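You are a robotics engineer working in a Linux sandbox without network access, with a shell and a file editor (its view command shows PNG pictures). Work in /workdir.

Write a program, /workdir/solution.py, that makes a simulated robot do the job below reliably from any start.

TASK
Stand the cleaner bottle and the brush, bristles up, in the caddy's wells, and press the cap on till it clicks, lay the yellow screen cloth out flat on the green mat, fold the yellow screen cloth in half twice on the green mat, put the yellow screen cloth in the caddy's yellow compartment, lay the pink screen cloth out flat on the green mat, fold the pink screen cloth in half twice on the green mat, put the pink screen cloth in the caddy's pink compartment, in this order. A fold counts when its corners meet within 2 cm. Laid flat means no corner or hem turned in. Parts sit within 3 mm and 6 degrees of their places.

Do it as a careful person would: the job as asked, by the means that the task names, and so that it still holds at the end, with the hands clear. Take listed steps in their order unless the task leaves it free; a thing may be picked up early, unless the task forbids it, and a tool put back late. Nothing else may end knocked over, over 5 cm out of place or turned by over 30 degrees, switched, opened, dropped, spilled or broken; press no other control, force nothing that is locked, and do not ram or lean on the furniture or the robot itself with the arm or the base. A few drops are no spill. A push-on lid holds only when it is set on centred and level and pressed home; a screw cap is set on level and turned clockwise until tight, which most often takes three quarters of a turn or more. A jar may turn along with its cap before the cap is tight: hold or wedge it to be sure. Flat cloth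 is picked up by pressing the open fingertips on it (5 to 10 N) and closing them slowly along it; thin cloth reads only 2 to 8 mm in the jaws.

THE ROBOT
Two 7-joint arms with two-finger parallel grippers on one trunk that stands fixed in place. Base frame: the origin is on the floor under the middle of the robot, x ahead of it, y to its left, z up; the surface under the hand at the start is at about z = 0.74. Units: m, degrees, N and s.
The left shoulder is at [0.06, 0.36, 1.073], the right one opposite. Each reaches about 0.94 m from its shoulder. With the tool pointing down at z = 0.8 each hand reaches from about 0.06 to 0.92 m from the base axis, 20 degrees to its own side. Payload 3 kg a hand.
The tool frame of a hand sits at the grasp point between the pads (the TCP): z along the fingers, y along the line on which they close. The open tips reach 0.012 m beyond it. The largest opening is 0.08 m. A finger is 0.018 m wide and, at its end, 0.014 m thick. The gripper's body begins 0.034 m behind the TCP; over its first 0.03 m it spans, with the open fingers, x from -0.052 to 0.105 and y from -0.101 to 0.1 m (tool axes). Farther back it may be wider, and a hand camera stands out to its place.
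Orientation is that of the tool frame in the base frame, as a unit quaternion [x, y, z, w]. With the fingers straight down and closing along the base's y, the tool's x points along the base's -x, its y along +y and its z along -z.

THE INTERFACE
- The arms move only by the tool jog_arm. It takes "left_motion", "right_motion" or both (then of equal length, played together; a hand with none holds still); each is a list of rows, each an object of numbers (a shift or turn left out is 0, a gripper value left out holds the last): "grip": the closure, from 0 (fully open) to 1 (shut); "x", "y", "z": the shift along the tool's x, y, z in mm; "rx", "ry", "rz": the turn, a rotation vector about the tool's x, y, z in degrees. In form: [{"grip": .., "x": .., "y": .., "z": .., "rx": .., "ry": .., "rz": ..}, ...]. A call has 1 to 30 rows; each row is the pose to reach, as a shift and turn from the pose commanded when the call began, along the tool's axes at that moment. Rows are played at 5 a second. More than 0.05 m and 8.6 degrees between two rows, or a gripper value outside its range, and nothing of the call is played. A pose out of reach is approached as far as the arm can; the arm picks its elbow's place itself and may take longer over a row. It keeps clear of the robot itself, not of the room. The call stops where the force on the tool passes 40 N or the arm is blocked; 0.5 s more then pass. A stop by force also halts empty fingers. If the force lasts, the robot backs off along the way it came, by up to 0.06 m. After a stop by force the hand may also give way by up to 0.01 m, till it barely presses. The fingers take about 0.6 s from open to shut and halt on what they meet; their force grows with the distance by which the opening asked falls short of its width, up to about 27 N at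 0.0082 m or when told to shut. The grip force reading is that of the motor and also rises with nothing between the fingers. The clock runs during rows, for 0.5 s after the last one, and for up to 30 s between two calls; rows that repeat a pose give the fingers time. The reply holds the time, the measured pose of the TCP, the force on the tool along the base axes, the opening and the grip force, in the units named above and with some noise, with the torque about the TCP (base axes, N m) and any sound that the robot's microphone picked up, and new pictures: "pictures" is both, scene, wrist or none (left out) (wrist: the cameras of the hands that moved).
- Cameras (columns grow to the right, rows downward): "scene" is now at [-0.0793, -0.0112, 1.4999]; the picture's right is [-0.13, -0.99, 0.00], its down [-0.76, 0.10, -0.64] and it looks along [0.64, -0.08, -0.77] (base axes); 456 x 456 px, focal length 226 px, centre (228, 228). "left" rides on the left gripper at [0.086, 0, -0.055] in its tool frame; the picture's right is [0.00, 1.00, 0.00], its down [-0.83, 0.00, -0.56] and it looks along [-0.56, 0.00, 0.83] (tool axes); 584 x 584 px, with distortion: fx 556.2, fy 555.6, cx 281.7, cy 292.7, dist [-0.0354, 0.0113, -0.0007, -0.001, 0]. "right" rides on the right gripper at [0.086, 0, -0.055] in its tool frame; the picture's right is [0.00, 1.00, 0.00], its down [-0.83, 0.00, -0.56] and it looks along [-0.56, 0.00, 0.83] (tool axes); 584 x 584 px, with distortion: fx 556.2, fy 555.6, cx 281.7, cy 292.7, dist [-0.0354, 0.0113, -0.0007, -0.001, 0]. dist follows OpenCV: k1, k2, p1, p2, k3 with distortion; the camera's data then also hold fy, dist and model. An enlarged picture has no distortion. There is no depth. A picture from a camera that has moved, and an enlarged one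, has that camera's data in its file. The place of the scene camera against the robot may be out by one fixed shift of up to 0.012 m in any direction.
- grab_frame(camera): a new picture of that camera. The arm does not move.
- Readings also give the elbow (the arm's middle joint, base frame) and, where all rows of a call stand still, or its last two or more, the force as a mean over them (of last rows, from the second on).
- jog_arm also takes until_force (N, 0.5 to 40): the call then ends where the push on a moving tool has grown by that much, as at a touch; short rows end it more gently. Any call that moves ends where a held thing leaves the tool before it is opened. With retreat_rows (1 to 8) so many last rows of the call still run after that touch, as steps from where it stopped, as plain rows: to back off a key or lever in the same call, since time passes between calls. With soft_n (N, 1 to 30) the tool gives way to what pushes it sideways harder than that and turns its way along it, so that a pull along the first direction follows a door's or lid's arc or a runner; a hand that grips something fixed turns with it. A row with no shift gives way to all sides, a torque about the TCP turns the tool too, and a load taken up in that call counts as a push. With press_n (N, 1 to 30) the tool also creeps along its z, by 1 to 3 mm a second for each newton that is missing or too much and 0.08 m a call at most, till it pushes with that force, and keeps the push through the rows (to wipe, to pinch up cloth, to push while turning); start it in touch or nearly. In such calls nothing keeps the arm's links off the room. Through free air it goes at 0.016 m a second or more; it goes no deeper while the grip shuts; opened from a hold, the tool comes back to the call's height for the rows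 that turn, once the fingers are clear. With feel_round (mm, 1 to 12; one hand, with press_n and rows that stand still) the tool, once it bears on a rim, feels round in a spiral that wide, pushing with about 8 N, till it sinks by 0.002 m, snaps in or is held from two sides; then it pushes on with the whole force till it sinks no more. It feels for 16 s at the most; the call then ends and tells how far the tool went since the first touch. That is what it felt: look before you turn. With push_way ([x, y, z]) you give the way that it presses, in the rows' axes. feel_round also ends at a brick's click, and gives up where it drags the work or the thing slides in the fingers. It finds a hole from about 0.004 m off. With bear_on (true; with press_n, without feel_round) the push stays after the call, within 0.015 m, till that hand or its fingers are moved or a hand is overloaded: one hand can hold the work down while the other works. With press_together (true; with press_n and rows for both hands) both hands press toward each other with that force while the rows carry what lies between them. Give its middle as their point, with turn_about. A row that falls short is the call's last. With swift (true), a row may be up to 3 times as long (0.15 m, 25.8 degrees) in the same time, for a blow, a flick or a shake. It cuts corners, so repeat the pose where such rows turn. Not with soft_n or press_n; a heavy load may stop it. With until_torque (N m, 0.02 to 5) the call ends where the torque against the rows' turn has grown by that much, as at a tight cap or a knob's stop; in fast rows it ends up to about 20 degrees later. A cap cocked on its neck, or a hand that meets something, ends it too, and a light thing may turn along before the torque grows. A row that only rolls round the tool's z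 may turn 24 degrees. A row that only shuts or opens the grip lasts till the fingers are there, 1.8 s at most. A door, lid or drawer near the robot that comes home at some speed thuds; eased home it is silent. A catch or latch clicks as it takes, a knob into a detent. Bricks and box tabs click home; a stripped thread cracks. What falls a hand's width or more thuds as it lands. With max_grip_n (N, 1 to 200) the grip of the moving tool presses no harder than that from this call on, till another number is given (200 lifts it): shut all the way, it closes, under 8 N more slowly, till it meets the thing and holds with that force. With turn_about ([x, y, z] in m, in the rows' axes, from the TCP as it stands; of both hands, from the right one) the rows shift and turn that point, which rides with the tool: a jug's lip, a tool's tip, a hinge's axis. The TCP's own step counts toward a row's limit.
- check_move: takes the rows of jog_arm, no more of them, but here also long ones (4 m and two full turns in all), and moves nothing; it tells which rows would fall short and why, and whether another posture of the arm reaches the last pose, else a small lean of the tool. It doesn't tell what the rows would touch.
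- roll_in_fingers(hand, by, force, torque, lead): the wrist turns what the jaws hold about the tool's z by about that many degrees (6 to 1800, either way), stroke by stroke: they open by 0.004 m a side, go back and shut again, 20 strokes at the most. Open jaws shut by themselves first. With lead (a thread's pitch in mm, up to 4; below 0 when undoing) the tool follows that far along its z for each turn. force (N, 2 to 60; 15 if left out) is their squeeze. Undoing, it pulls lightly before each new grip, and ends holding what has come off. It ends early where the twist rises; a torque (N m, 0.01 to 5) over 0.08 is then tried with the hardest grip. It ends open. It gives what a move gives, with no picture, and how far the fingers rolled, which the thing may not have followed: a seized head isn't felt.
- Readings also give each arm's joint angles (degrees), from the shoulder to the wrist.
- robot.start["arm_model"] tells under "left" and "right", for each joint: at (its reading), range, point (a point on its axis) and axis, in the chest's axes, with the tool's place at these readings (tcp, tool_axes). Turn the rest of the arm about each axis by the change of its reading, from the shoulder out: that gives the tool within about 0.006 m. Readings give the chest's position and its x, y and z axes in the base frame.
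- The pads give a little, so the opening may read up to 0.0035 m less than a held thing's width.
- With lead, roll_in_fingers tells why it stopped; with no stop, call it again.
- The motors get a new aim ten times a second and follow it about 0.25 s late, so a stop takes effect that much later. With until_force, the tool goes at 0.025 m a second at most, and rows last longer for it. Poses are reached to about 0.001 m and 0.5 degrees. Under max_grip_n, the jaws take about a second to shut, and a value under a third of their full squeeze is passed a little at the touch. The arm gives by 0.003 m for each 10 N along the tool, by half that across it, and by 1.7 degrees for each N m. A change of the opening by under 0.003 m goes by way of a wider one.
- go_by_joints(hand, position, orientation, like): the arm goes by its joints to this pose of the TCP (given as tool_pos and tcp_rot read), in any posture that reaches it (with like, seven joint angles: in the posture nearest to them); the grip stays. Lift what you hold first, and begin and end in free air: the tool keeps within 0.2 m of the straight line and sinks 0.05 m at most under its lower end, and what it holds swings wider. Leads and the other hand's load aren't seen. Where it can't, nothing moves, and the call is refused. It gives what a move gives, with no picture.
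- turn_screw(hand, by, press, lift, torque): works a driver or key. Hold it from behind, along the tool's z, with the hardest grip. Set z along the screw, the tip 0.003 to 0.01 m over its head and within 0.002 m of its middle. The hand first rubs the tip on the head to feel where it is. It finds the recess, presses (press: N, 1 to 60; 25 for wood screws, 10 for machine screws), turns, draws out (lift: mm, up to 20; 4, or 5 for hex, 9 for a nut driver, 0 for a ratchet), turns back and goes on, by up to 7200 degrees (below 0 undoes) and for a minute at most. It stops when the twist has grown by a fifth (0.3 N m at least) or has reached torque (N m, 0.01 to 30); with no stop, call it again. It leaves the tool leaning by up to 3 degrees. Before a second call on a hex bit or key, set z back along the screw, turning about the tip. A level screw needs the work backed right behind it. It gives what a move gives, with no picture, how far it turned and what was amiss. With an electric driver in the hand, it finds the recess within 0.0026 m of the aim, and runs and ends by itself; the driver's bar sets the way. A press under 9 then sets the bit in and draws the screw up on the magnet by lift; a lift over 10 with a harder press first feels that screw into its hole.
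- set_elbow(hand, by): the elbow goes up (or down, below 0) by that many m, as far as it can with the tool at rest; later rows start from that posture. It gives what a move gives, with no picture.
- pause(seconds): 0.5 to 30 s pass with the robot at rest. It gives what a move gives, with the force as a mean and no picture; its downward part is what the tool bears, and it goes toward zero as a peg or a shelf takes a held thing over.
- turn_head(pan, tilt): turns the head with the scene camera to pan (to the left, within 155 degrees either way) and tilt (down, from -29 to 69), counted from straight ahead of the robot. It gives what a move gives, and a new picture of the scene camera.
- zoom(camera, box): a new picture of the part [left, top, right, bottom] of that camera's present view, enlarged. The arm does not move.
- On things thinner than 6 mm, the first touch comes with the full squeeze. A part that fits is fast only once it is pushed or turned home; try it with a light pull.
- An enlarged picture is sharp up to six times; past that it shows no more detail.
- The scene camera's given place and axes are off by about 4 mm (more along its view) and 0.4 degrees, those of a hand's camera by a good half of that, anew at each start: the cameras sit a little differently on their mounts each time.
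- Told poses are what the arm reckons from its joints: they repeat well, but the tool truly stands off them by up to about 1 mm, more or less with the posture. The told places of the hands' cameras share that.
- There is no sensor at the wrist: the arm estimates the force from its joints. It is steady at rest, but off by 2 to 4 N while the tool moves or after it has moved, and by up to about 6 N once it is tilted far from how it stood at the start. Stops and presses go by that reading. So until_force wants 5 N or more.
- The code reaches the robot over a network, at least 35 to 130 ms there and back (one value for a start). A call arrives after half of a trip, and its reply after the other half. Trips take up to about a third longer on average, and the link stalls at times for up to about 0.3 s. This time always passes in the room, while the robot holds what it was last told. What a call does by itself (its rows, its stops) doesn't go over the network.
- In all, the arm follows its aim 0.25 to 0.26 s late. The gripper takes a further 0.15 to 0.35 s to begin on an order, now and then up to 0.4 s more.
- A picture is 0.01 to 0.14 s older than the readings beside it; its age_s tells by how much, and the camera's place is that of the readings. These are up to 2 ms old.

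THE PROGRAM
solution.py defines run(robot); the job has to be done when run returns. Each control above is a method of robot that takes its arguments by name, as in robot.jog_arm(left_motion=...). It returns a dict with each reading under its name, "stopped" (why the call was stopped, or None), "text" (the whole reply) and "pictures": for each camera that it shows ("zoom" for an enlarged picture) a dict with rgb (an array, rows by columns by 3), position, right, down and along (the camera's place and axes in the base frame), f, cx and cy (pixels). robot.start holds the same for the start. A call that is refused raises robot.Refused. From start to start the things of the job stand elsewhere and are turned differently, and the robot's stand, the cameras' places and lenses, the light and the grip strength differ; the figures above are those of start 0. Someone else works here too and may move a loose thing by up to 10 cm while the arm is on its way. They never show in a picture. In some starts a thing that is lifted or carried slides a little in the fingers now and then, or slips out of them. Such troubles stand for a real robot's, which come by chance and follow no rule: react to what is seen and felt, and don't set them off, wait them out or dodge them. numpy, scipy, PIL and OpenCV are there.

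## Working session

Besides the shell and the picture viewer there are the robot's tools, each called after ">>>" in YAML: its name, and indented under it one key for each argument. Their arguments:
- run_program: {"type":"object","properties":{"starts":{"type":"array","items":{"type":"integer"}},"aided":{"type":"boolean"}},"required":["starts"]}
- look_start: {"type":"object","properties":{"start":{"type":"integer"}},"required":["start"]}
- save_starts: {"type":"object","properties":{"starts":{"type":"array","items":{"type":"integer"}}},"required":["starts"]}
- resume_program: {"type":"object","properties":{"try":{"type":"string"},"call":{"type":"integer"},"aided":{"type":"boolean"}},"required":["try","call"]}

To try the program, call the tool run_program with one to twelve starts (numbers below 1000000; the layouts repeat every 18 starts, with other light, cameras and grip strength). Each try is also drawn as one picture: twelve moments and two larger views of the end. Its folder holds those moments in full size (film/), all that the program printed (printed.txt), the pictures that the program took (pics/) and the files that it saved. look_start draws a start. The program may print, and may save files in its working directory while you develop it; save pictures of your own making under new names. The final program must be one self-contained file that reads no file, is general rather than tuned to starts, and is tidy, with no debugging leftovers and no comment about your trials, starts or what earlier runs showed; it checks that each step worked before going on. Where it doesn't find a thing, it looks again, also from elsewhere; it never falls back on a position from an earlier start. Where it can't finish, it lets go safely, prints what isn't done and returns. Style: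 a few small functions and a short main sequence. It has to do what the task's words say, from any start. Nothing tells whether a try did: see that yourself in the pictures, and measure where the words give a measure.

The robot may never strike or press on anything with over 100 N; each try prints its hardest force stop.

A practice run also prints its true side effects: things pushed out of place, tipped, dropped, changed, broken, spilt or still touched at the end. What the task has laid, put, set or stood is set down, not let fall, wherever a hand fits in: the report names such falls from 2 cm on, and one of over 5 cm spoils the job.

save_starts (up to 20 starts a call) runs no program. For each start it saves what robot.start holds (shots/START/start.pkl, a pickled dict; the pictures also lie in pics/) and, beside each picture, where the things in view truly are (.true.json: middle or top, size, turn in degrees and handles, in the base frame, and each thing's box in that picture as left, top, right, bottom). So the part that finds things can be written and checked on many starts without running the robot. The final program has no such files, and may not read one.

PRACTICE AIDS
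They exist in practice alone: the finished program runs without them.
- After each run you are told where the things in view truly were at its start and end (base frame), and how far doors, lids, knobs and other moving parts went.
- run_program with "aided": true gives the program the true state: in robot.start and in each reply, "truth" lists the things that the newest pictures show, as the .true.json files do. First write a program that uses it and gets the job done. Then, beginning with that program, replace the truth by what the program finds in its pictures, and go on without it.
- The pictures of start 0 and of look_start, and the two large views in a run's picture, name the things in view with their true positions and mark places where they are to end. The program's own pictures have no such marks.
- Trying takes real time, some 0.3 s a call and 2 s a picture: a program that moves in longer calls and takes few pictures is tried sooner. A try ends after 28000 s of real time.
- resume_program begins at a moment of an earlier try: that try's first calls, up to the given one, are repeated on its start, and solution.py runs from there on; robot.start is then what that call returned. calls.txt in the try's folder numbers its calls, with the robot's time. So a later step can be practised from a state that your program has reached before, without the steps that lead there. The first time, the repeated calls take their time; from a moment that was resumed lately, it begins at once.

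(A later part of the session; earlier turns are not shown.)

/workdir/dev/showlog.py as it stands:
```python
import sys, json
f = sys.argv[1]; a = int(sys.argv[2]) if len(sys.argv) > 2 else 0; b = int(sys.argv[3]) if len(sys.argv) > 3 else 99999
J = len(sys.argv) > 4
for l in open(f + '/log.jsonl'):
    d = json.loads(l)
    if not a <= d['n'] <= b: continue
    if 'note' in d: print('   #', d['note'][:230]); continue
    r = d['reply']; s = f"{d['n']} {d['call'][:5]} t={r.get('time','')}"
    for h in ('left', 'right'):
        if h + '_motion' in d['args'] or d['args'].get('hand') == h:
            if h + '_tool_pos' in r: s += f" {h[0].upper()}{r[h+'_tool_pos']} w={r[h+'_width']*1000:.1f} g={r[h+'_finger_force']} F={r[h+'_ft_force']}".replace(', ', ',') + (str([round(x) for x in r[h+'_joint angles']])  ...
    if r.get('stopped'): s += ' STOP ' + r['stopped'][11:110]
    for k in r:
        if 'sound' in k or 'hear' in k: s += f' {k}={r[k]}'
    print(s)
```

>>> run_program:
  starts: [0,1,2,3,4,5,6,7,10,12,13,17]
  aided: true

```text
start 0: the program ran to its end; ended at 235 s after 79 calls; force stops 0; side effects: none; picture: runs/021_start0/film.png
truly, at the start (base frame, m): cleaning caddy middle [0.689, -0.432, 0.758], turned -89.0 degrees; screen cleaner bottle middle [0.639, -0.433, 0.803], turned -89.0 degrees; dusting brush middle [0.738, -0.372, 0.791], turned -89.0 degrees; bottle cap middle [0.543, -0.369, 0.76], turned 91.0 degrees; yellow screen cloth middle [0.539, 0.208, 0.758], its own corners [[0.478, 0.139, 0.741], [0.527, 0.214, 0.741], [0.584, 0.308, 0.741], [0.621, 0.235, 0.753]], 21% lying open; green mat top [0.657, -0.225, 0.74], turned -90.0 degrees; caddy's yellow compartment top [0.591, -0.407, 0.744], turned -89.0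 degrees; pink screen cloth middle [0.832, 0.233, 0.762], its own corners [[0.754, 0.172, 0.772], [0.758, 0.3, 0.741], [0.788, 0.345, 0.754], [0.906, 0.177, 0.754]], 26% lying open; caddy's pink compartment top [0.785, -0.404, 0.744], turned -89.0 degrees; orange t-shirt middle [0.621, -0.696, 0.793], its own corners (two of the hem, then the upper outer ends) [[0.741, -0.676, 0.795], [0.738, -0.741, 0.79], [0.65, -0.767, 0.791], [0.655, -0.625, 0.793]], the middle of its top edge [0.746, -0.697, 0.789], 28% lying open; folded orange t-shirt middle [0.63, -0.703, 0.771], turned -89.0 degrees; folded orange t-shirt middle [0.639, -0.698, 0.75], turned -91.0 degrees
truly, at the end (base frame, m): cleaning caddy middle [0.689, -0.432, 0.758], turned -89.0 degrees; screen cleaner bottle middle [0.639, -0.433, 0.803], turned -89.0 degrees; dusting brush middle [0.738, -0.372, 0.791], turned -89.0 degrees; bottle cap middle [0.543, -0.369, 0.76], turned 91.0 degrees; yellow screen cloth middle [0.566, 0.022, 0.747], its own corners [[0.491, -0.132, 0.756], [0.693, -0.072, 0.756], [0.632, 0.047, 0.745], [0.464, 0.102, 0.741]], 60% lying open; green mat top [0.657, -0.225, 0.74], turned -90.0 degrees; caddy's yellow compartment top [0.591, -0.407, 0.744], turned -89.0 degrees; pink screen cloth middle [0.847, 0.277, 0.756], its own corners [[0.885, 0.241, 0.741], [0.76, 0.255, 0.743], [0.792, 0.315, 0.759], [0.817, 0.37, 0.741]], 21% lying open; orange t-shirt middle [0.621, -0.696, 0.793], its own corners (two of the hem, then the upper outer ends) [[0.741, -0.676, 0.795], [0.738, -0.741, 0.79], [0.65, -0.767, 0.791], [0.655, -0.625, 0.793]], the middle of its top edge [0.746, -0.697, 0.789], 28% lying open; folded orange t-shirt middle [0.63, -0.703, 0.771], turned -89.0 degrees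; folded orange t-shirt middle [0.639, -0.698, 0.75], turned -91.0 degrees
NOT 9 234

start 1: the program ran to its end; ended at 192 s after 80 calls; force stops 0; side effects: none; picture: runs/021_start1/film.png
truly, at the start (base frame, m): cleaning caddy middle [0.597, -0.235, 0.758], turned -82.0 degrees; screen cleaner bottle middle [0.547, -0.242, 0.803], turned -82.0 degrees; dusting brush middle [0.638, -0.168, 0.791], turned -82.0 degrees; bottle cap middle [0.444, -0.191, 0.76], turned 98.0 degrees; yellow screen cloth middle [0.438, 0.358, 0.758], its own corners [[0.378, 0.289, 0.741], [0.427, 0.364, 0.741], [0.484, 0.458, 0.741], [0.521, 0.385, 0.753]], 21% lying open; green mat top [0.557, -0.075, 0.74], turned -90.0 degrees; caddy's yellow compartment top [0.497, -0.222, 0.744], turned -82.0 degrees; pink screen cloth middle [0.72, 0.359, 0.76], its own corners [[0.653, 0.307, 0.777], [0.654, 0.413, 0.741], [0.693, 0.491, 0.765], [0.781, 0.287, 0.759]], 30% lying open; caddy's pink compartment top [0.689, -0.194, 0.744], turned -82.0 degrees; orange t-shirt middle [0.521, -0.546, 0.793], its own corners (two of the hem, then the upper outer ends) [[0.641, -0.526, 0.795], [0.637, -0.591, 0.79], [0.55, -0.617, 0.791], [0.555, -0.475, 0.793]], the middle of its top edge [0.646, -0.547, 0.789], 28% lying open
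truly, at the end (base frame, m): cleaning caddy middle [0.597, -0.235, 0.758], turned -82.0 degrees; screen cleaner bottle middle [0.547, -0.242, 0.803], turned -82.0 degrees; dusting brush middle [0.638, -0.168, 0.791], turned -82.0 degrees; bottle cap middle [0.444, -0.191, 0.76], turned 98.0 degrees; yellow screen cloth middle [0.562, 0.116, 0.743], its own corners [[0.673, -0.045, 0.741], [0.396, 0.0, 0.741], [0.455, 0.289, 0.742], [0.704, 0.215, 0.741]], 89% lying open; green mat top [0.557, -0.075, 0.74], turned -90.0 degrees; caddy's yellow compartment top [0.497, -0.222, 0.744], turned -82.0 degrees; pink screen cloth middle [0.752, 0.449, 0.757], its own corners [[0.662, 0.477, 0.741], [0.757, 0.509, 0.743], [0.717, 0.422, 0.741], [0.733, 0.421, 0.743]], 21% lying open; caddy's pink compartment top [0.689, -0.194, 0.744], turned -82.0 degrees; orange t-shirt middle [0.521, -0.546, 0.793], its own corners (two of the hem, then the upper outer ends) [[0.641, -0.526, 0.795], [0.637, -0.591, 0.79], [0.55, -0.617, 0.791], [0.555, -0.475, 0.793]], the middle of its top edge [0.646, -0.547, 0.789], 28% lying open; folded orange t-shirt middle [0.53, -0.553, 0.771], turned -89.0 degrees; folded orange t-shirt middle [0.539, -0.548, 0.75], turned -91.0 degrees
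NOT 9 192

start 2: the program ran to its end; ended at 216 s after 81 calls; force stops 0; side effects: none; picture: runs/021_start2/film.png
truly, at the start (base frame, m): cleaning caddy middle [0.675, -0.334, 0.758], turned -80.0 degrees; screen cleaner bottle middle [0.626, -0.342, 0.803], turned -80.0 degrees; dusting brush middle [0.714, -0.266, 0.791], turned -80.0 degrees; bottle cap middle [0.521, -0.295, 0.76], turned 100.0 degrees; yellow screen cloth middle [0.539, 0.258, 0.758], its own corners [[0.479, 0.188, 0.741], [0.527, 0.264, 0.741], [0.584, 0.358, 0.741], [0.621, 0.285, 0.753]], 21% lying open; green mat top [0.657, -0.175, 0.74], turned -90.0 degrees; caddy's yellow compartment top [0.575, -0.324, 0.744], turned -80.0 degrees; pink screen cloth middle [0.824, 0.206, 0.759], its own corners [[0.733, 0.167, 0.765], [0.771, 0.276, 0.741], [0.799, 0.341, 0.743], [0.884, 0.149, 0.741]], 35% lying open; caddy's pink compartment top [0.766, -0.29, 0.744], turned -80.0 degrees; orange t-shirt middle [0.62, -0.647, 0.793], its own corners (two of the hem, then the upper outer ends) [[0.741, -0.626, 0.795], [0.737, -0.691, 0.79], [0.65, -0.718, 0.791], [0.655, -0.575, 0.793]], the middle of its top edge [0.746, -0.647, 0.789], 28% lying open
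truly, at the end (base frame, m): cleaning caddy middle [0.675, -0.334, 0.758], turned -80.0 degrees; screen cleaner bottle middle [0.626, -0.342, 0.803], turned -80.0 degrees; dusting brush middle [0.714, -0.266, 0.791], turned -80.0 degrees; bottle cap middle [0.521, -0.295, 0.76], turned 100.0 degrees; yellow screen cloth middle [0.517, 0.201, 0.755], its own corners [[0.55, 0.163, 0.741], [0.46, 0.076, 0.743], [0.587, 0.173, 0.741], [0.534, 0.321, 0.752]], 27% lying open; green mat top [0.657, -0.175, 0.74], turned -90.0 degrees; caddy's yellow compartment top [0.575, -0.324, 0.744], turned -80.0 degrees; pink screen cloth middle [0.833, 0.346, 0.756], its own corners [[0.778, 0.376, 0.747], [0.819, 0.43, 0.741], [0.889, 0.42, 0.741], [0.784, 0.296, 0.745]], 24% lying open; orange t-shirt middle [0.62, -0.647, 0.793], its own corners (two of the hem, then the upper outer ends) [[0.741, -0.626, 0.795], [0.737, -0.691, 0.79], [0.65, -0.718, 0.791], [0.655, -0.575, 0.793]], the middle of its top edge [0.746, -0.647, 0.789], 28% lying open; folded orange t-shirt middle [0.63, -0.653, 0.771], turned -89.0 degrees; folded orange t-shirt middle [0.638, -0.648, 0.75], turned -91.0 degrees
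NOT 10 216

start 3: the program ran to its end; ended at 181 s after 83 calls; force stops 1, the hardest at 40 N; side effects: none; picture: runs/021_start3/film.png
truly, at the start (base frame, m): cleaning caddy middle [0.591, -0.241, 0.758], turned -90.0 degrees; screen cleaner bottle middle [0.541, -0.241, 0.803], turned -90.0 degrees; dusting brush middle [0.641, -0.181, 0.791], turned -90.0 degrees; bottle cap middle [0.446, -0.176, 0.76], turned 90.0 degrees; yellow screen cloth middle [0.489, 0.358, 0.758], its own corners [[0.429, 0.288, 0.741], [0.477, 0.364, 0.741], [0.534, 0.458, 0.741], [0.571, 0.385, 0.753]], 21% lying open; green mat top [0.607, -0.075, 0.74], turned -90.0 degrees; caddy's yellow compartment top [0.494, -0.214, 0.744], turned -90.0 degrees; pink screen cloth middle [0.725, 0.354, 0.761], its own corners [[0.634, 0.305, 0.741], [0.67, 0.413, 0.742], [0.682, 0.453, 0.769], [0.799, 0.278, 0.767]], 27% lying open; caddy's pink compartment top [0.688, -0.214, 0.744], turned -90.0 degrees; orange t-shirt middle [0.57, -0.547, 0.793], its own corners (two of the hem, then the upper outer ends) [[0.691, -0.526, 0.795], [0.687, -0.591, 0.79], [0.6, -0.618, 0.791], [0.605, -0.475, 0.793]], the middle of its top edge [0.696, -0.547, 0.789], 28% lying open; folded orange t-shirt middle [0.58, -0.553, 0.771], turned -89.0 degrees; folded orange t-shirt middle [0.588, -0.548, 0.75], turned -91.0 degrees
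truly, at the end (base frame, m): cleaning caddy middle [0.591, -0.241, 0.758], turned -90.0 degrees; screen cleaner bottle middle [0.541, -0.241, 0.803], turned -90.0 degrees; dusting brush middle [0.641, -0.181, 0.791], turned -90.0 degrees; bottle cap middle [0.446, -0.176, 0.76], turned 90.0 degrees; yellow screen cloth middle [0.464, 0.079, 0.743], its own corners [[0.377, -0.076, 0.744], [0.383, 0.205, 0.741], [0.579, 0.237, 0.742], [0.597, -0.054, 0.741]], 72% lying open; green mat top [0.607, -0.075, 0.74], turned -90.0 degrees; caddy's yellow compartment top [0.494, -0.214, 0.744], turned -90.0 degrees; caddy's pink compartment top [0.688, -0.214, 0.744], turned -90.0 degrees; orange t-shirt middle [0.57, -0.547, 0.793], its own corners (two of the hem, then the upper outer ends) [[0.691, -0.526, 0.795], [0.687, -0.591, 0.79], [0.6, -0.618, 0.791], [0.605, -0.475, 0.793]], the middle of its top edge [0.696, -0.547, 0.789], 28% lying open; folded orange t-shirt middle [0.58, -0.553, 0.771], turned -89.0 degrees; folded orange t-shirt middle [0.588, -0.548, 0.75], turned -91.0 degrees
NOT 9 181

start 4: the program ran to its end; ended at 192 s after 73 calls; force stops 2, the hardest at 40 N; side effects: none; picture: runs/021_start4/film.png
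truly, at the start (base frame, m): cleaning caddy middle [0.638, -0.298, 0.758], turned -96.0 degrees; screen cleaner bottle middle [0.588, -0.292, 0.803], turned -96.0 degrees; dusting brush middle [0.694, -0.244, 0.791], turned -96.0 degrees; bottle cap middle [0.501, -0.217, 0.76], turned 84.0 degrees; yellow screen cloth middle [0.489, 0.308, 0.758], its own corners [[0.429, 0.238, 0.741], [0.477, 0.314, 0.741], [0.534, 0.408, 0.741], [0.571, 0.335, 0.753]], 21% lying open; green mat top [0.607, -0.125, 0.74], turned -90.0 degrees; caddy's yellow compartment top [0.545, -0.26, 0.744], turned -96.0 degrees; pink screen cloth middle [0.725, 0.304, 0.761], its own corners [[0.634, 0.255, 0.741], [0.67, 0.363, 0.742], [0.682, 0.403, 0.769], [0.799, 0.228, 0.767]], 27% lying open; caddy's pink compartment top [0.737, -0.282, 0.744], turned -96.0 degrees
truly, at the end (base frame, m): cleaning caddy middle [0.638, -0.298, 0.758], turned -96.0 degrees; screen cleaner bottle middle [0.588, -0.292, 0.803], turned -96.0 degrees; dusting brush middle [0.694, -0.244, 0.791], turned -96.0 degrees; bottle cap middle [0.501, -0.217, 0.76], turned 84.0 degrees; yellow screen cloth middle [0.511, 0.029, 0.747], its own corners [[0.475, -0.128, 0.746], [0.576, 0.03, 0.741], [0.448, 0.223, 0.747], [0.617, 0.003, 0.741]], 47% lying open; green mat top [0.607, -0.125, 0.74], turned -90.0 degrees; caddy's yellow compartment top [0.545, -0.26, 0.744], turned -96.0 degrees; pink screen cloth middle [0.73, 0.404, 0.758], its own corners [[0.723, 0.424, 0.741], [0.643, 0.416, 0.741], [0.764, 0.351, 0.742], [0.801, 0.355, 0.741]], 24% lying open; caddy's pink compartment top [0.737, -0.282, 0.744], turned -96.0 degrees; orange t-shirt middle [0.57, -0.597, 0.793], its own corners (two of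 the hem, then the upper outer ends) [[0.691, -0.576, 0.795], [0.687, -0.641, 0.79], [0.6, -0.668, 0.791], [0.605, -0.525, 0.793]], the middle of its top edge [0.696, -0.597, 0.789], 28% lying open; folded orange t-shirt middle [0.58, -0.603, 0.771], turned -89.0 degrees; folded orange t-shirt middle [0.588, -0.598, 0.75], turned -91.0 degrees
NOT 9 192

start 5: the program ran to its end; ended at 180 s after 70 calls; force stops 0; side effects: none; picture: runs/021_start5/film.png
truly, at the start (base frame, m): cleaning caddy middle [0.726, -0.244, 0.758], turned -95.0 degrees; screen cleaner bottle middle [0.676, -0.24, 0.803], turned -95.0 degrees; dusting brush middle [0.781, -0.188, 0.791], turned -95.0 degrees; bottle cap middle [0.587, -0.168, 0.76], turned 85.0 degrees; yellow screen cloth middle [0.589, 0.358, 0.758], its own corners [[0.529, 0.288, 0.741], [0.577, 0.364, 0.741], [0.634, 0.458, 0.741], [0.671, 0.385, 0.753]], 21% lying open; green mat top [0.707, -0.075, 0.74], turned -90.0 degrees; caddy's yellow compartment top [0.631, -0.209, 0.744], turned -95.0 degrees; pink screen cloth middle [0.825, 0.354, 0.761], its own corners [[0.734, 0.305, 0.741], [0.77, 0.413, 0.742], [0.782, 0.453, 0.769], [0.899, 0.278, 0.767]], 27% lying open; caddy's pink compartment top [0.825, -0.225, 0.744], turned -95.0 degrees; orange t-shirt middle [0.67, -0.547, 0.793], its own corners (two of the hem, then the upper outer ends) [[0.791, -0.526, 0.795], [0.787, -0.591, 0.79], [0.7, -0.618, 0.791], [0.705, -0.475, 0.793]], the middle of its top edge [0.796, -0.547, 0.789], 28% lying open
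truly, at the end (base frame, m): cleaning caddy middle [0.726, -0.244, 0.758], turned -95.0 degrees; screen cleaner bottle middle [0.676, -0.24, 0.803], turned -95.0 degrees; dusting brush middle [0.781, -0.188, 0.791], turned -95.0 degrees; bottle cap middle [0.587, -0.168, 0.76], turned 85.0 degrees; yellow screen cloth middle [0.565, 0.084, 0.749], its own corners [[0.722, 0.076, 0.741], [0.478, -0.005, 0.741], [0.577, 0.151, 0.741], [0.539, 0.208, 0.741]], 42% lying open; green mat top [0.707, -0.075, 0.74], turned -90.0 degrees; caddy's yellow compartment top [0.631, -0.209, 0.744], turned -95.0 degrees; pink screen cloth middle [0.793, 0.404, 0.753], its own corners [[0.768, 0.482, 0.741], [0.791, 0.461, 0.741], [0.763, 0.433, 0.741], [0.726, 0.372, 0.741]], 24% lying open; caddy's pink compartment top [0.825, -0.225, 0.744], turned -95.0 degrees; orange t-shirt middle [0.67, -0.547, 0.793], its own corners (two of the hem, then the upper outer ends) [[0.791, -0.526, 0.795], [0.787, -0.591, 0.79], [0.7, -0.618, 0.791], [0.705, -0.475, 0.793]], the middle of its top edge [0.796, -0.547, 0.789], 28% lying open; folded orange t-shirt middle [0.68, -0.553, 0.771], turned -89.0 degrees
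NOT 9 180

start 6: the program ran to its end; ended at 193 s after 79 calls; force stops 0; side effects: none; picture: runs/021_start6/film.png
truly, at the start (base frame, m): cleaning caddy middle [0.636, -0.284, 0.758], turned -89.0 degrees; screen cleaner bottle middle [0.586, -0.285, 0.803], turned -89.0 degrees; dusting brush middle [0.685, -0.223, 0.791], turned -89.0 degrees; bottle cap middle [0.49, -0.222, 0.76], turned 91.0 degrees; yellow screen cloth middle [0.538, 0.308, 0.758], its own corners [[0.478, 0.239, 0.741], [0.527, 0.314, 0.741], [0.584, 0.408, 0.741], [0.621, 0.335, 0.753]], 21% lying open; green mat top [0.657, -0.125, 0.74], turned -90.0 degrees; caddy's yellow compartment top [0.538, -0.259, 0.744], turned -89.0 degrees; pink screen cloth middle [0.819, 0.345, 0.759], its own corners [[0.737, 0.296, 0.775], [0.736, 0.402, 0.741], [0.779, 0.456, 0.768], [0.885, 0.268, 0.752]], 30% lying open; caddy's pink compartment top [0.732, -0.255, 0.744], turned -89.0 degrees; orange t-shirt middle [0.621, -0.596, 0.793], its own corners (two of the hem, then the upper outer ends) [[0.741, -0.576, 0.795], [0.737, -0.641, 0.79], [0.65, -0.667, 0.791], [0.655, -0.525, 0.793]], the middle of its top edge [0.746, -0.597, 0.789], 28% lying open; folded orange t-shirt middle [0.63, -0.603, 0.771], turned -89.0 degrees; folded orange t-shirt middle [0.639, -0.598, 0.75], turned -91.0 degrees
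truly, at the end (base frame, m): cleaning caddy middle [0.636, -0.284, 0.758], turned -89.0 degrees; screen cleaner bottle middle [0.586, -0.285, 0.803], turned -89.0 degrees; dusting brush middle [0.686, -0.222, 0.791], turned -97.0 degrees; bottle cap middle [0.49, -0.222, 0.76], turned 91.0 degrees; yellow screen cloth middle [0.584, 0.023, 0.742], its own corners [[0.676, -0.12, 0.76], [0.455, -0.127, 0.741], [0.449, 0.168, 0.743], [0.673, 0.168, 0.744]], 77% lying open; green mat top [0.657, -0.125, 0.74], turned -90.0 degrees; caddy's yellow compartment top [0.538, -0.259, 0.744], turned -89.0 degrees; pink screen cloth middle [0.808, 0.345, 0.754], its own corners [[0.768, 0.419, 0.741], [0.835, 0.417, 0.741], [0.785, 0.396, 0.741], [0.734, 0.339, 0.741]], 25% lying open; caddy's pink compartment top [0.732, -0.255, 0.744], turned -89.0 degrees; orange t-shirt middle [0.621, -0.596, 0.793], its own corners (two of the hem, then the upper outer ends) [[0.741, -0.576, 0.795], [0.737, -0.641, 0.79], [0.65, -0.667, 0.791], [0.655, -0.525, 0.793]], the middle of its top edge [0.746, -0.597, 0.789], 28% lying open; folded orange t-shirt middle [0.63, -0.603, 0.771], turned -89.0 degrees; folded orange t-shirt middle [0.639, -0.598, 0.75], turned -91.0 degrees
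NOT 9 193

start 7: the program ran to its end; ended at 198 s after 76 calls; force stops 0; side effects: none; picture: runs/021_start7/film.png
truly, at the start (base frame, m): cleaning caddy middle [0.521, -0.233, 0.758], turned -89.0 degrees; screen cleaner bottle middle [0.471, -0.234, 0.803], turned -89.0 degrees; dusting brush middle [0.57, -0.172, 0.791], turned -89.0 degrees; bottle cap middle [0.375, -0.17, 0.76], turned 91.0 degrees; yellow screen cloth middle [0.388, 0.358, 0.758], its own corners [[0.328, 0.289, 0.741], [0.377, 0.364, 0.741], [0.434, 0.458, 0.741], [0.471, 0.385, 0.753]], 21% lying open; green mat top [0.507, -0.075, 0.74], turned -90.0 degrees; caddy's yellow compartment top [0.424, -0.207, 0.744], turned -89.0 degrees; pink screen cloth middle [0.702, 0.387, 0.757], its own corners [[0.633, 0.277, 0.742], [0.615, 0.44, 0.741], [0.643, 0.466, 0.742], [0.766, 0.389, 0.741]], 38% lying open; caddy's pink compartment top [0.618, -0.204, 0.744], turned -89.0 degrees
truly, at the end (base frame, m): cleaning caddy middle [0.521, -0.233, 0.758], turned -89.0 degrees; screen cleaner bottle middle [0.471, -0.234, 0.803], turned -89.0 degrees; dusting brush middle [0.57, -0.172, 0.791], turned -89.0 degrees; bottle cap middle [0.375, -0.17, 0.76], turned 91.0 degrees; yellow screen cloth middle [0.494, 0.101, 0.745], its own corners [[0.482, 0.304, 0.741], [0.576, 0.07, 0.741], [0.45, -0.073, 0.753], [0.615, 0.106, 0.755]], 47% lying open; green mat top [0.507, -0.075, 0.74], turned -90.0 degrees; caddy's yellow compartment top [0.424, -0.207, 0.744], turned -89.0 degrees; caddy's pink compartment top [0.618, -0.204, 0.744], turned -89.0 degrees; orange t-shirt middle [0.471, -0.547, 0.793], its own corners (two of the hem, then the upper outer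 ends) [[0.591, -0.526, 0.795], [0.587, -0.591, 0.79], [0.5, -0.617, 0.791], [0.505, -0.475, 0.793]], the middle of its top edge [0.596, -0.547, 0.789], 28% lying open; folded orange t-shirt middle [0.48, -0.553, 0.771], turned -89.0 degrees; folded orange t-shirt middle [0.489, -0.548, 0.75], turned -91.0 degrees
NOT 9 198

start 10: the program ran to its end; ended at 198 s after 79 calls; force stops 0; side effects: none; picture: runs/021_start10/film.png
truly, at the start (base frame, m): cleaning caddy middle [0.677, -0.184, 0.758], turned -82.0 degrees; screen cleaner bottle middle [0.628, -0.191, 0.803], turned -82.0 degrees; dusting brush middle [0.718, -0.117, 0.791], turned -82.0 degrees; bottle cap middle [0.525, -0.139, 0.76], turned 98.0 degrees; yellow screen cloth middle [0.489, 0.408, 0.758], its own corners [[0.429, 0.338, 0.741], [0.477, 0.414, 0.741], [0.534, 0.508, 0.741], [0.571, 0.435, 0.753]], 21% lying open; green mat top [0.607, -0.025, 0.74], turned -90.0 degrees; caddy's yellow compartment top [0.577, -0.17, 0.744], turned -82.0 degrees; pink screen cloth middle [0.768, 0.424, 0.757], its own corners [[0.678, 0.367, 0.749], [0.713, 0.499, 0.741], [0.738, 0.548, 0.743], [0.868, 0.391, 0.741]], 37% lying open; caddy's pink compartment top [0.77, -0.144, 0.744], turned -82.0 degrees; orange t-shirt middle [0.57, -0.497, 0.793], its own corners (two of the hem, then the upper outer ends) [[0.691, -0.476, 0.795], [0.687, -0.541, 0.79], [0.6, -0.568, 0.791], [0.605, -0.425, 0.793]], the middle of its top edge [0.696, -0.497, 0.789], 28% lying open
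truly, at the end (base frame, m): cleaning caddy middle [0.677, -0.184, 0.758], turned -82.0 degrees; screen cleaner bottle middle [0.628, -0.191, 0.803], turned -82.0 degrees; dusting brush middle [0.718, -0.117, 0.791], turned -82.0 degrees; bottle cap middle [0.525, -0.139, 0.76], turned 98.0 degrees; yellow screen cloth middle [0.535, 0.147, 0.742], its own corners [[0.627, 0.001, 0.746], [0.403, 0.001, 0.741], [0.407, 0.294, 0.744], [0.631, 0.285, 0.754]], 76% lying open; green mat top [0.607, -0.025, 0.74], turned -90.0 degrees; caddy's yellow compartment top [0.577, -0.17, 0.744], turned -82.0 degrees; pink screen cloth middle [0.703, 0.456, 0.763], its own corners [[0.626, 0.413, 0.741], [0.744, 0.478, 0.741], [0.76, 0.497, 0.741], [0.757, 0.475, 0.741]], 19% lying open; caddy's pink compartment top [0.77, -0.144, 0.744], turned -82.0 degrees; orange t-shirt middle [0.57, -0.497, 0.793], its own corners (two of the hem, then the upper outer ends) [[0.691, -0.476, 0.795], [0.687, -0.541, 0.79], [0.6, -0.568, 0.791], [0.605, -0.425, 0.793]], the middle of its top edge [0.696, -0.497, 0.789], 28% lying open; folded orange t-shirt middle [0.58, -0.503, 0.771], turned -89.0 degrees; folded orange t-shirt middle [0.588, -0.498, 0.75], turned -91.0 degrees
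NOT 9 198

start 12: the program ran to its end; ended at 225 s after 89 calls; force stops 1, the hardest at 40 N; side effects: none; picture: runs/021_start12/film.png
truly, at the start (base frame, m): cleaning caddy middle [0.635, -0.235, 0.758], turned -90.0 degrees; screen cleaner bottle middle [0.585, -0.235, 0.803], turned -90.0 degrees; dusting brush middle [0.685, -0.175, 0.791], turned -90.0 degrees; bottle cap middle [0.49, -0.17, 0.76], turned 90.0 degrees; yellow screen cloth middle [0.539, 0.408, 0.758], its own corners [[0.479, 0.338, 0.741], [0.527, 0.414, 0.741], [0.584, 0.508, 0.741], [0.621, 0.435, 0.753]], 21% lying open; green mat top [0.657, -0.025, 0.74], turned -90.0 degrees; caddy's yellow compartment top [0.538, -0.208, 0.744], turned -90.0 degrees; pink screen cloth middle [0.775, 0.404, 0.761], its own corners [[0.684, 0.355, 0.741], [0.72, 0.463, 0.742], [0.732, 0.503, 0.769], [0.849, 0.328, 0.767]], 27% lying open; caddy's pink compartment top [0.732, -0.208, 0.744], turned -90.0 degrees
truly, at the end (base frame, m): cleaning caddy middle [0.635, -0.235, 0.758], turned -90.0 degrees; screen cleaner bottle middle [0.585, -0.235, 0.803], turned -90.0 degrees; dusting brush middle [0.685, -0.175, 0.791], turned -90.0 degrees; bottle cap middle [0.49, -0.17, 0.76], turned 90.0 degrees; yellow screen cloth middle [0.64, 0.074, 0.746], its own corners [[0.47, -0.006, 0.741], [0.675, -0.088, 0.744], [0.773, 0.183, 0.741], [0.613, 0.228, 0.754]], 68% lying open; green mat top [0.657, -0.025, 0.74], turned -90.0 degrees; caddy's yellow compartment top [0.538, -0.208, 0.744], turned -90.0 degrees; pink screen cloth middle [0.791, 0.489, 0.755], its own corners [[0.71, 0.476, 0.741], [0.76, 0.482, 0.755], [0.74, 0.472, 0.741], [0.774, 0.491, 0.741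]], 23% lying open; caddy's pink compartment top [0.732, -0.208, 0.744], turned -90.0 degrees; orange t-shirt middle [0.62, -0.497, 0.793], its own corners (two of the hem, then the upper outer ends) [[0.741, -0.476, 0.795], [0.737, -0.541, 0.79], [0.65, -0.568, 0.791], [0.655, -0.425, 0.793]], the middle of its top edge [0.746, -0.497, 0.789], 28% lying open; folded orange t-shirt middle [0.63, -0.503, 0.771], turned -89.0 degrees; folded orange t-shirt middle [0.638, -0.498, 0.75], turned -91.0 degrees
NOT 10 225

start 13: the program ran to its end; ended at 196 s after 76 calls; force stops 0; side effects: none; picture: runs/021_start13/film.png
truly, at the start (base frame, m): cleaning caddy middle [0.727, -0.235, 0.758], turned -80.0 degrees; screen cleaner bottle middle [0.678, -0.244, 0.803], turned -80.0 degrees; dusting brush middle [0.766, -0.168, 0.791], turned -80.0 degrees; bottle cap middle [0.573, -0.195, 0.76], turned 100.0 degrees; yellow screen cloth middle [0.589, 0.358, 0.758], its own corners [[0.529, 0.288, 0.741], [0.577, 0.364, 0.741], [0.634, 0.458, 0.741], [0.671, 0.385, 0.753]], 21% lying open; green mat top [0.707, -0.075, 0.74], turned -90.0 degrees; caddy's yellow compartment top [0.627, -0.225, 0.744], turned -80.0 degrees; pink screen cloth middle [0.825, 0.354, 0.761], its own corners [[0.734, 0.305, 0.741], [0.77, 0.413, 0.742], [0.782, 0.453, 0.769], [0.899, 0.278, 0.767]], 27% lying open; caddy's pink compartment top [0.818, -0.193, 0.744], turned -80.0 degrees
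truly, at the end (base frame, m): cleaning caddy middle [0.727, -0.235, 0.758], turned -80.0 degrees; screen cleaner bottle middle [0.678, -0.244, 0.803], turned -80.0 degrees; dusting brush middle [0.766, -0.168, 0.791], turned -80.0 degrees; bottle cap middle [0.573, -0.195, 0.76], turned 100.0 degrees; yellow screen cloth middle [0.666, 0.097, 0.745], its own corners [[0.717, -0.066, 0.741], [0.517, 0.01, 0.741], [0.589, 0.28, 0.743], [0.752, 0.207, 0.759]], 76% lying open; green mat top [0.707, -0.075, 0.74], turned -90.0 degrees; caddy's yellow compartment top [0.627, -0.225, 0.744], turned -80.0 degrees; pink screen cloth middle [0.814, 0.407, 0.756], its own corners [[0.75, 0.467, 0.741], [0.785, 0.422, 0.757], [0.776, 0.403, 0.743], [0.757, 0.4, 0.741]], 21% lying open; caddy's pink compartment top [0.818, -0.193, 0.744], turned -80.0 degrees; orange t-shirt middle [0.67, -0.547, 0.793], its own corners (two of the hem, then the upper outer ends) [[0.791, -0.526, 0.795], [0.787, -0.591, 0.79], [0.7, -0.618, 0.791], [0.705, -0.475, 0.793]], the middle of its top edge [0.796, -0.547, 0.789], 28% lying open
NOT 9 196

start 17: the program ran to its end; ended at 244 s after 88 calls; force stops 0; side effects: none; picture: runs/021_start17/film.png
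truly, at the start (base frame, m): cleaning caddy middle [0.58, -0.352, 0.758], turned -83.0 degrees; screen cleaner bottle middle [0.53, -0.358, 0.803], turned -83.0 degrees; dusting brush middle [0.623, -0.287, 0.791], turned -83.0 degrees; bottle cap middle [0.429, -0.304, 0.76], turned 97.0 degrees; yellow screen cloth middle [0.438, 0.258, 0.758], its own corners [[0.378, 0.189, 0.741], [0.427, 0.264, 0.741], [0.484, 0.358, 0.741], [0.521, 0.285, 0.753]], 21% lying open; green mat top [0.557, -0.175, 0.74], turned -90.0 degrees; caddy's yellow compartment top [0.481, -0.336, 0.744], turned -83.0 degrees; pink screen cloth middle [0.723, 0.239, 0.758], its own corners [[0.637, 0.207, 0.777], [0.686, 0.326, 0.741], [0.74, 0.366, 0.744], [0.777, 0.154, 0.741]], 32% lying open; caddy's pink compartment top [0.673, -0.314, 0.744], turned -83.0 degrees; orange t-shirt middle [0.521, -0.646, 0.793], its own corners (two of the hem, then the upper outer ends) [[0.641, -0.626, 0.795], [0.637, -0.691, 0.79], [0.55, -0.717, 0.791], [0.555, -0.575, 0.793]], the middle of its top edge [0.646, -0.647, 0.789], 28% lying open; folded orange t-shirt middle [0.53, -0.653, 0.771], turned -89.0 degrees
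truly, at the end (base frame, m): cleaning caddy middle [0.58, -0.352, 0.758], turned -83.0 degrees; screen cleaner bottle middle [0.53, -0.358, 0.803], turned -83.0 degrees; dusting brush middle [0.623, -0.287, 0.791], turned -83.0 degrees; bottle cap middle [0.429, -0.304, 0.76], turned 97.0 degrees; yellow screen cloth middle [0.501, 0.014, 0.744], its own corners [[0.438, -0.19, 0.741], [0.596, 0.021, 0.743], [0.462, 0.192, 0.741], [0.631, 0.024, 0.741]], 52% lying open; green mat top [0.557, -0.175, 0.74], turned -90.0 degrees; caddy's yellow compartment top [0.481, -0.336, 0.744], turned -83.0 degrees; pink screen cloth middle [0.681, 0.362, 0.757], its own corners [[0.611, 0.317, 0.75], [0.713, 0.369, 0.741], [0.77, 0.311, 0.741], [0.775, 0.361, 0.741]], 25% lying open; caddy's pink compartment top [0.673, -0.314, 0.744], turned -83.0 degrees; orange t-shirt middle [0.521, -0.646, 0.793], its own corners (two of the hem, then the upper outer ends) [[0.641, -0.626, 0.795], [0.637, -0.691, 0.79], [0.55, -0.717, 0.791], [0.555, -0.575, 0.793]], the middle of its top edge [0.646, -0.647, 0.789], 28% lying open; folded orange t-shirt middle [0.53, -0.653, 0.771], turned -89.0 degrees; folded orange t-shirt middle [0.539, -0.648, 0.75], turned -91.0 degrees
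NOT 10 244
```

```bash
cd /workdir; cat > dev/seq.py <<'EOF'
import sys, glob, cv2, numpy as np, re
run, size, first, count = sys.argv[1], int(sys.argv[2]), int(sys.argv[3]), int(sys.argv[4])
rows = []
for s in sys.argv[5:]:
    row = []
    for i in range(first, first + count):
        im = cv2.imread(f'/workdir/runs/{run}_start{s}/o{i}.jpg') if glob.glob(f'/workdir/runs/{run}_start{s}/o{i}.jpg') else None
        im = np.zeros((size, size, 3), np.uint8) if im is None else cv2.resize(im, (size, size), interpolation=cv2.INTER_AREA)
        cv2.putText(im, f'{s}.{i}', (2, 13), 0, 0.45, (255, 255, 0), 1); row.append(im)
    rows.append(np.hstack(row))
cv2.imwrite('/workdir/view/a.png', np.vstack(rows))
EOF
cat > dev/notes.py <<'EOF'
import sys, json, re
run, pat = sys.argv[1], sys.argv[2]
for s in sys.argv[3:]:
    out = []
    for l in open(f'/workdir/runs/{run}_start{s}/log.jsonl'):
        d = json.loads(l)
        if 'note' in d and re.match(pat, d['note']): out.append(f"[{d['n']}]" + d['note'])
        if 'reply' in d and d['reply'].get('stopped') and re.match(pat, 'stop'): out.append(f"[{d['n']}]stop " + str(d['reply']['stopped'])[:50])
    print(s, ' | '.join(out))
EOF
python3 dev/seq.py 021 220 2 8 0 1 2 3 4 5; python3 dev/notes.py 021 'MISS|LOST|gap' 0 1 2 3 4 5
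```

```text
0 [30]gap 0.157 0.175 run 0.37 0.0037 0.0041 | [41]gap 0.19 0.226 run 0.33 0.0056 0.0026 | [52]gap 0.189 0.233 run 0.33 0.0056 0.0022 | [63]gap 0.202 0.238 run 0.33 0.0044 0.0041 | [74]gap 0.237 0.259 run 0.33 0.0033 0.0033
1 [30]gap 0.251 0.276 run 0.3 0.0064 0.0026 | [42]gap 0.252 0.265 run 0.3 0.0026 0.0026 | [53]gap 0.263 0.268 run 0.3 0.0027 0.0026 | [64]gap 0.262 0.268 run 0.3 0.0027 0.0026 | [75]gap 0.265 0.271 run 0.3 0.0018 0.0026
2 [39]gap 0.208 0.234 run 0.33 0.0061 0.0041 | [50]gap 0.205 0.239 run 0.33 0.0054 0.0018 | [59]MISS 0.0 0.0 | [67]MISS 0.0 0.0
3 [30]gap 0.153 0.166 run 0.35 0.0027 0.0022 | [44]MISS 0.0 0.0029 | [59]gap 0.251 0.265 run 0.3 0.0026 0.0026 | [68]MISS 0.0021 0.0 | [78]gap 0.259 0.268 run 0.3 0.004 0.0026
4 [30]gap 0.121 0.136 run 0.35 0.0026 0.0026 | [41]gap 0.198 0.239 run 0.37 0.0112 0.0026 | [52]gap 0.213 0.262 run 0.37 0.0026 0.0033 | [63]gap 0.284 0.299 run 0.37 0.002 0.0026 | [72]MISS 0.0317 0.0
5 [30]gap 0.255 0.273 run 0.3 0.0057 0.0035 | [41]gap 0.167 0.166 run 0.12 0.0025 0.0023 | [47]MISS 0.0559 0.0559 | [54]gap 0.119 0.127 run 0.37 0.0039 0.0041 | [65]gap 0.221 0.277 run 0.26 0.0046 0.0046
```

View /workdir/view/a.png

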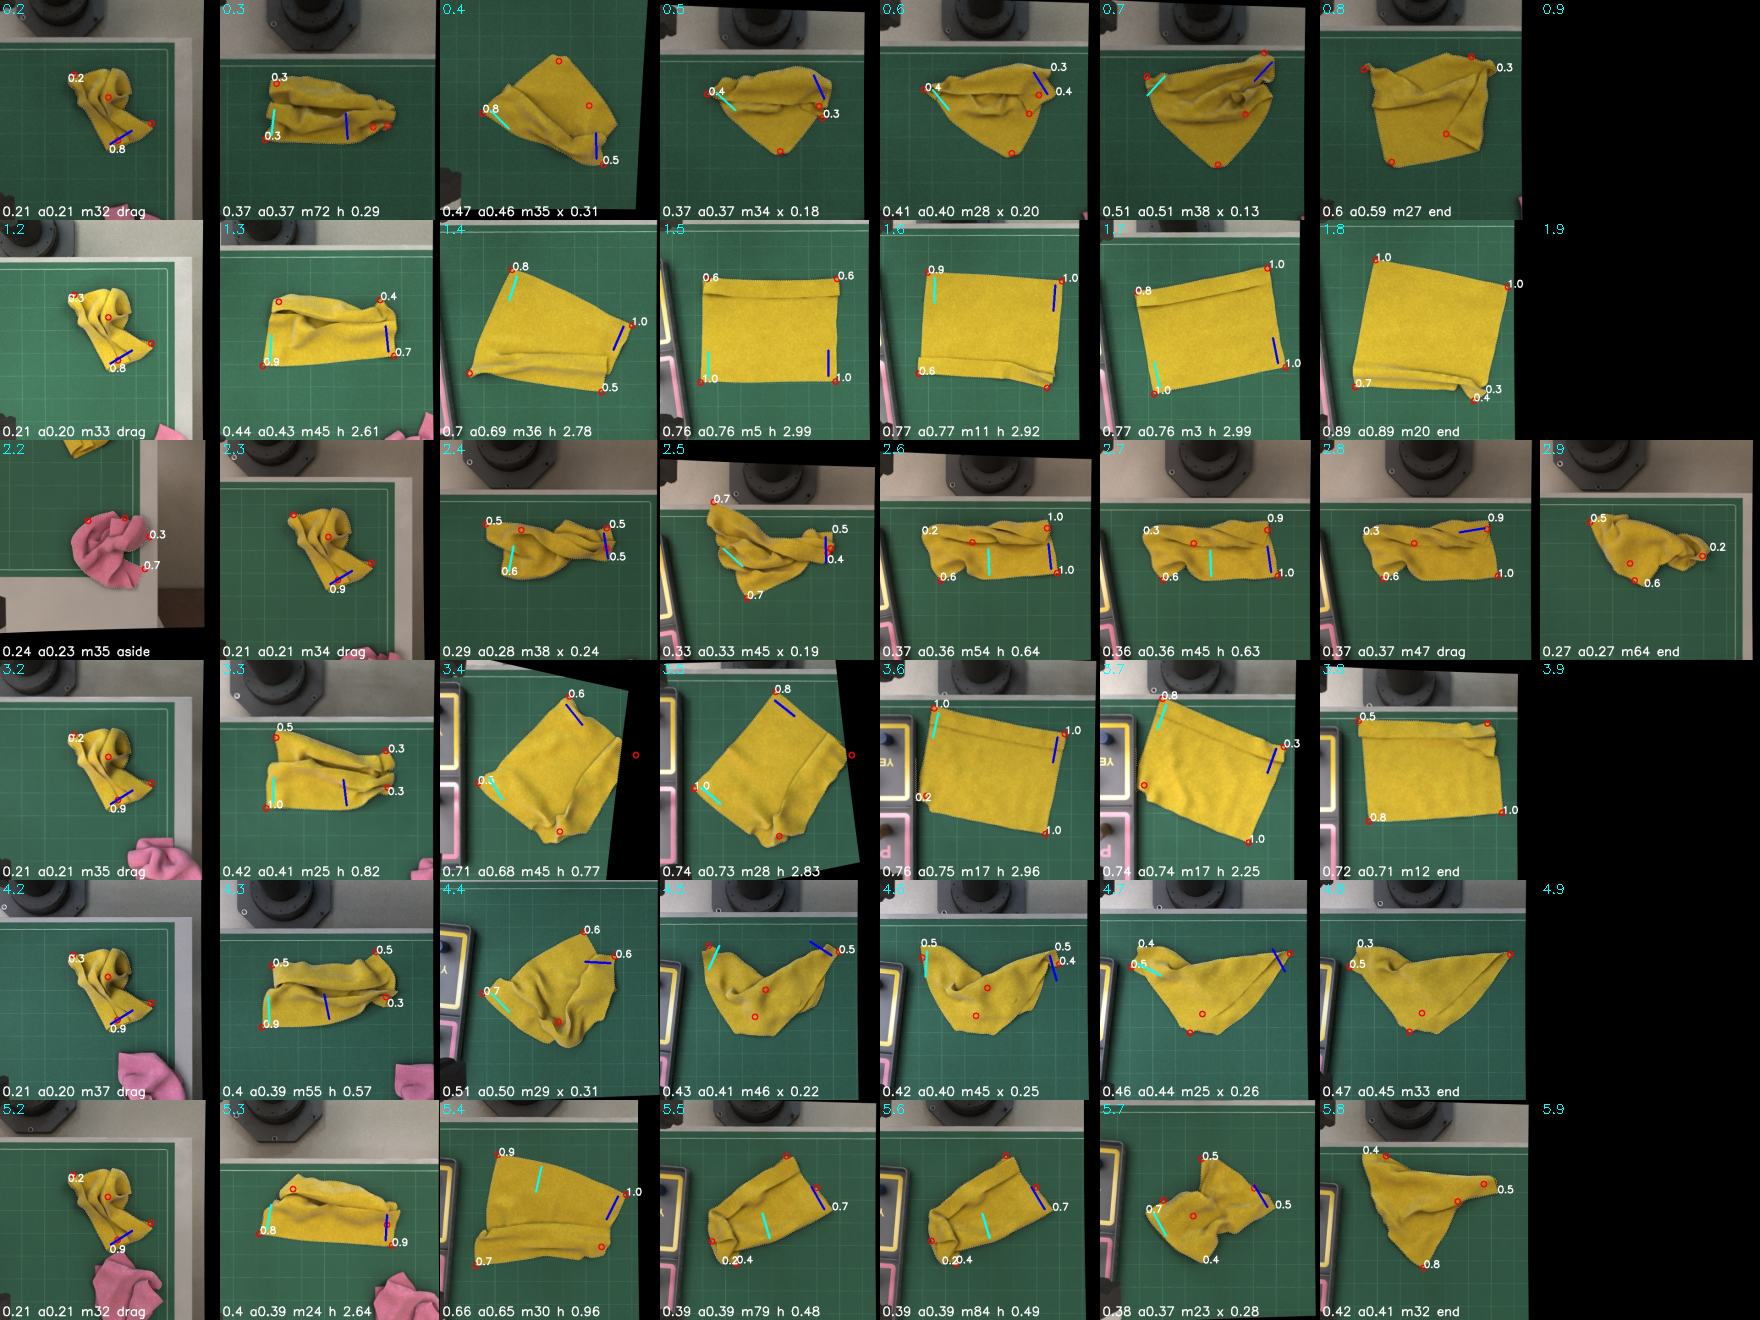

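```bash
cd /workdir; sed -n '/^def run/,$p' runs/012_start6/solution.py; python3 dev/showlog.py runs/021_start1 48 58 | cut -c1-260; python3 dev/showlog.py runs/012_start6 0 5 | cut -c1-260
```

```text
def run(robot):
    robot = Logged(robot)
    arms = Arms(robot)
    mx, my = 0.657, -0.125
    op, over = 0.056, 0.010
    x0 = 0.79; Y = my + 0.19; x1 = mx - 0.235 + op + over
    half = (arms.pose('left') - arms.pose('right'))[1] / 2
    half -= 0.004
    arms.move({h: [(x0 - 0.01, Y + SIDE[h] * half, 1.0), (x0 - 0.12, KEEP, 0.92), (x1 + 0.05, KEEP, 0.80), (x1, KEEP, TOUCH + 0.028)] for h in SIDE}, speed=0.16, smooth=5, pictures='wrist')
    arms.move({h: [(x1 + 0.008, KEEP, TOUCH + 0.014), (x1 + 0.03, KEEP, TOUCH + 0.004)] for h in SIDE}, speed=0.06, pictures='wrist')
    spread_open(arms, {h: (-op / 2 - 0.03, 0) for h in SIDE}, op, pictures='wrist')
    arms.move({h: [(KEEP, KEEP, 0.82)] for h in SIDE}, pictures='wrist')
    K, o = dev_look(arms, (mx - 0.09, Y), 'yellow', 'o0')
    print(K.tolist(), o)
    K = K[:, :2]; c = K.mean(0)
    L = K[K[:, 1] > c[1]].mean(0); R = K[K[:, 1] < c[1]].mean(0)
    u = unit(R - L)
    spots = {'left': [*(L + 0.016 * u), wrap(heading(u), -80), 0], 'right': [*(R - 0.016 * u), wrap(heading(-u), 80), 0]}
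    r = pinch(arms, spots, 0.06, pictures='wrist')
    print(r['left_width'], r['right_width'])
    if min(r['left_width'], r['right_width']) < 0.001: return
    half = dist(arms.pose('left'), arms.pose('right')) / 2
    arms.move({h: [(KEEP, KEEP, 0.80), (c[0], c[1] + SIDE[h] * half, 0.90, -90 * SIDE[h])] for h in SIDE}, speed=0.12, smooth=3, opening=0, pictures='both')
    x1 = mx - 0.2
    arms.move({h: [(c[0] + 0.08, KEEP, 0.90), (c[0] + 0.02, KEEP, 0.86), (x1 + 0.03, KEEP, 0.775), (x1, KEEP, TOUCH + 0.005)] for h in SIDE}, speed=0.1, smooth=4, pictures='wrist')
    arms.move({h: [arms.pose(h)] for h in SIDE}, opening=0.07, pictures='wrist')
    arms.move({h: [(KEEP, KEEP, 0.82)] for h in SIDE})
    K, o = dev_look(arms, (mx - 0.13, Y), 'yellow', 'o1')
    print(K.tolist(), o)
48 jog_a t=116.7 L[0.6128,0.2163,0.8224] w=55.8 g=0.1 F=[0.0,-0.3,1.7] R[0.6143,-0.0459,0.8224] w=56.0 g=0.1 F=[1.5,0.0,0.1]
49 jog_a t=117.6 L[0.6123,0.2172,0.7611] w=55.8 g=0.0 F=[-1.9,-1.5,1.3] R[0.6134,-0.0456,0.7609] w=56.0 g=0.1 F=[1.8,0.8,0.6]
50 jog_a t=121.2 L[0.5859,0.2163,0.7538] w=7.5 g=3.0 F=[2.0,0.4,6.3] R[0.5874,-0.0453,0.7539] w=6.5 g=3.5 F=[3.4,0.9,6.1]
51 jog_a t=123.1 L[0.5845,0.2176,0.7791] w=2.7 g=26.3 F=[0.6,0.5,-0.5] R[0.586,-0.0458,0.7794] w=2.6 g=26.0 F=[1.0,-0.3,0.4]
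52 jog_a t=126.3 L[0.3072,0.2237,1.0384] w=2.7 g=25.8 F=[0.3,-0.9,-1.3] R[0.3102,-0.0381,1.0407] w=2.6 g=26.1 F=[2.3,-0.4,0.1]
53 jog_a t=127.4 L[0.3075,0.227,1.0391] w=2.7 g=26.1 F=[0.9,-2.1,-1.4] R[0.3095,-0.0411,1.0404] w=2.6 g=25.7 F=[2.7,3.1,0.5] STOP row 3 (right hand): the force on the tool changed by as much as was asked; the commanded pose now l
   # gap 0.263 0.268 run 0.3 0.0027 0.0026
54 jog_a t=131.4 L[0.6091,0.2259,0.7799] w=2.7 g=25.9 F=[-0.5,-1.8,0.2] R[0.6094,-0.0356,0.7804] w=2.6 g=26.2 F=[0.5,-1.1,1.6]
55 jog_a t=132.8 L[0.5784,0.2244,0.7596] w=2.9 g=25.5 F=[-0.1,-2.1,0.3] R[0.5789,-0.0351,0.7597] w=2.6 g=26.3 F=[2.1,-1.3,2.4]
56 jog_a t=135.6 L[0.6371,0.2242,0.7548] w=56.2 g=0.5 F=[-0.9,-1.5,2.2] R[0.6372,-0.0352,0.7535] w=56.0 g=0.2 F=[-0.8,-0.2,6.2]
57 jog_a t=136.5 L[0.6359,0.2246,0.8308] w=55.9 g=0.2 F=[-1.6,-0.9,-2.3] R[0.6365,-0.0351,0.8302] w=55.8 g=0.1 F=[0.5,0.1,-1.1]
58 jog_a t=139.0 L[0.5271,0.0304,1.1693] w=80.0 g=0.0 F=[-0.8,-0.4,0.9] R[0.4485,-0.2559,1.03] w=79.8 g=0.2 F=[1.6,0.8,0.1]
   # seen 6 yellow 0.77 a0.77 m11 [[0.625, -0.046, 0.743], [0.404, -0.026, 0.741], [0.423, 0.267, 0.744], [0.656, 0.234, 0.741]] [0.22300000488758087, 0.29499998688697815, 0.22499999403953552, 0.29899999499320984] 139
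   # act 6 h 2.92
1 jog_a t=68.9 L[0.4884,0.1996,0.7805] w=2.8 g=15.7 F=[0.4,0.1,1.2] R[0.4882,-0.0689,0.7796] w=2.6 g=13.9 F=[0.8,-0.1,-1.1]
2 jog_a t=70.5 L[0.5175,0.2,0.7562] w=2.8 g=15.8 F=[-0.9,1.3,2.0] R[0.5182,-0.0696,0.7571] w=2.6 g=12.6 F=[-0.7,2.4,-0.2]
3 jog_a t=73.2 L[0.4595,0.2002,0.754] w=55.8 g=0.0 F=[1.0,1.9,3.6] R[0.461,-0.0694,0.754] w=56.0 g=0.0 F=[1.8,0.5,2.5]
4 jog_a t=74.2 L[0.4598,0.2009,0.818] w=55.8 g=0.1 F=[0.5,1.0,1.0] R[0.4594,-0.0689,0.8174] w=56.2 g=0.0 F=[-0.2,0.6,-1.3]
5 jog_a t=76.4 L[0.5665,0.218,1.1451] w=79.8 g=0.1 F=[-0.1,1.0,0.7] R[0.5683,-0.0879,1.1439] w=80.0 g=0.1 F=[1.2,1.6,-1.1]
   # o0 [[0.42, -0.079, 0.741], [0.425, 0.213, 0.741], [0.716, 0.212, 0.748], [0.7, -0.06, 0.754]] 0.99
```

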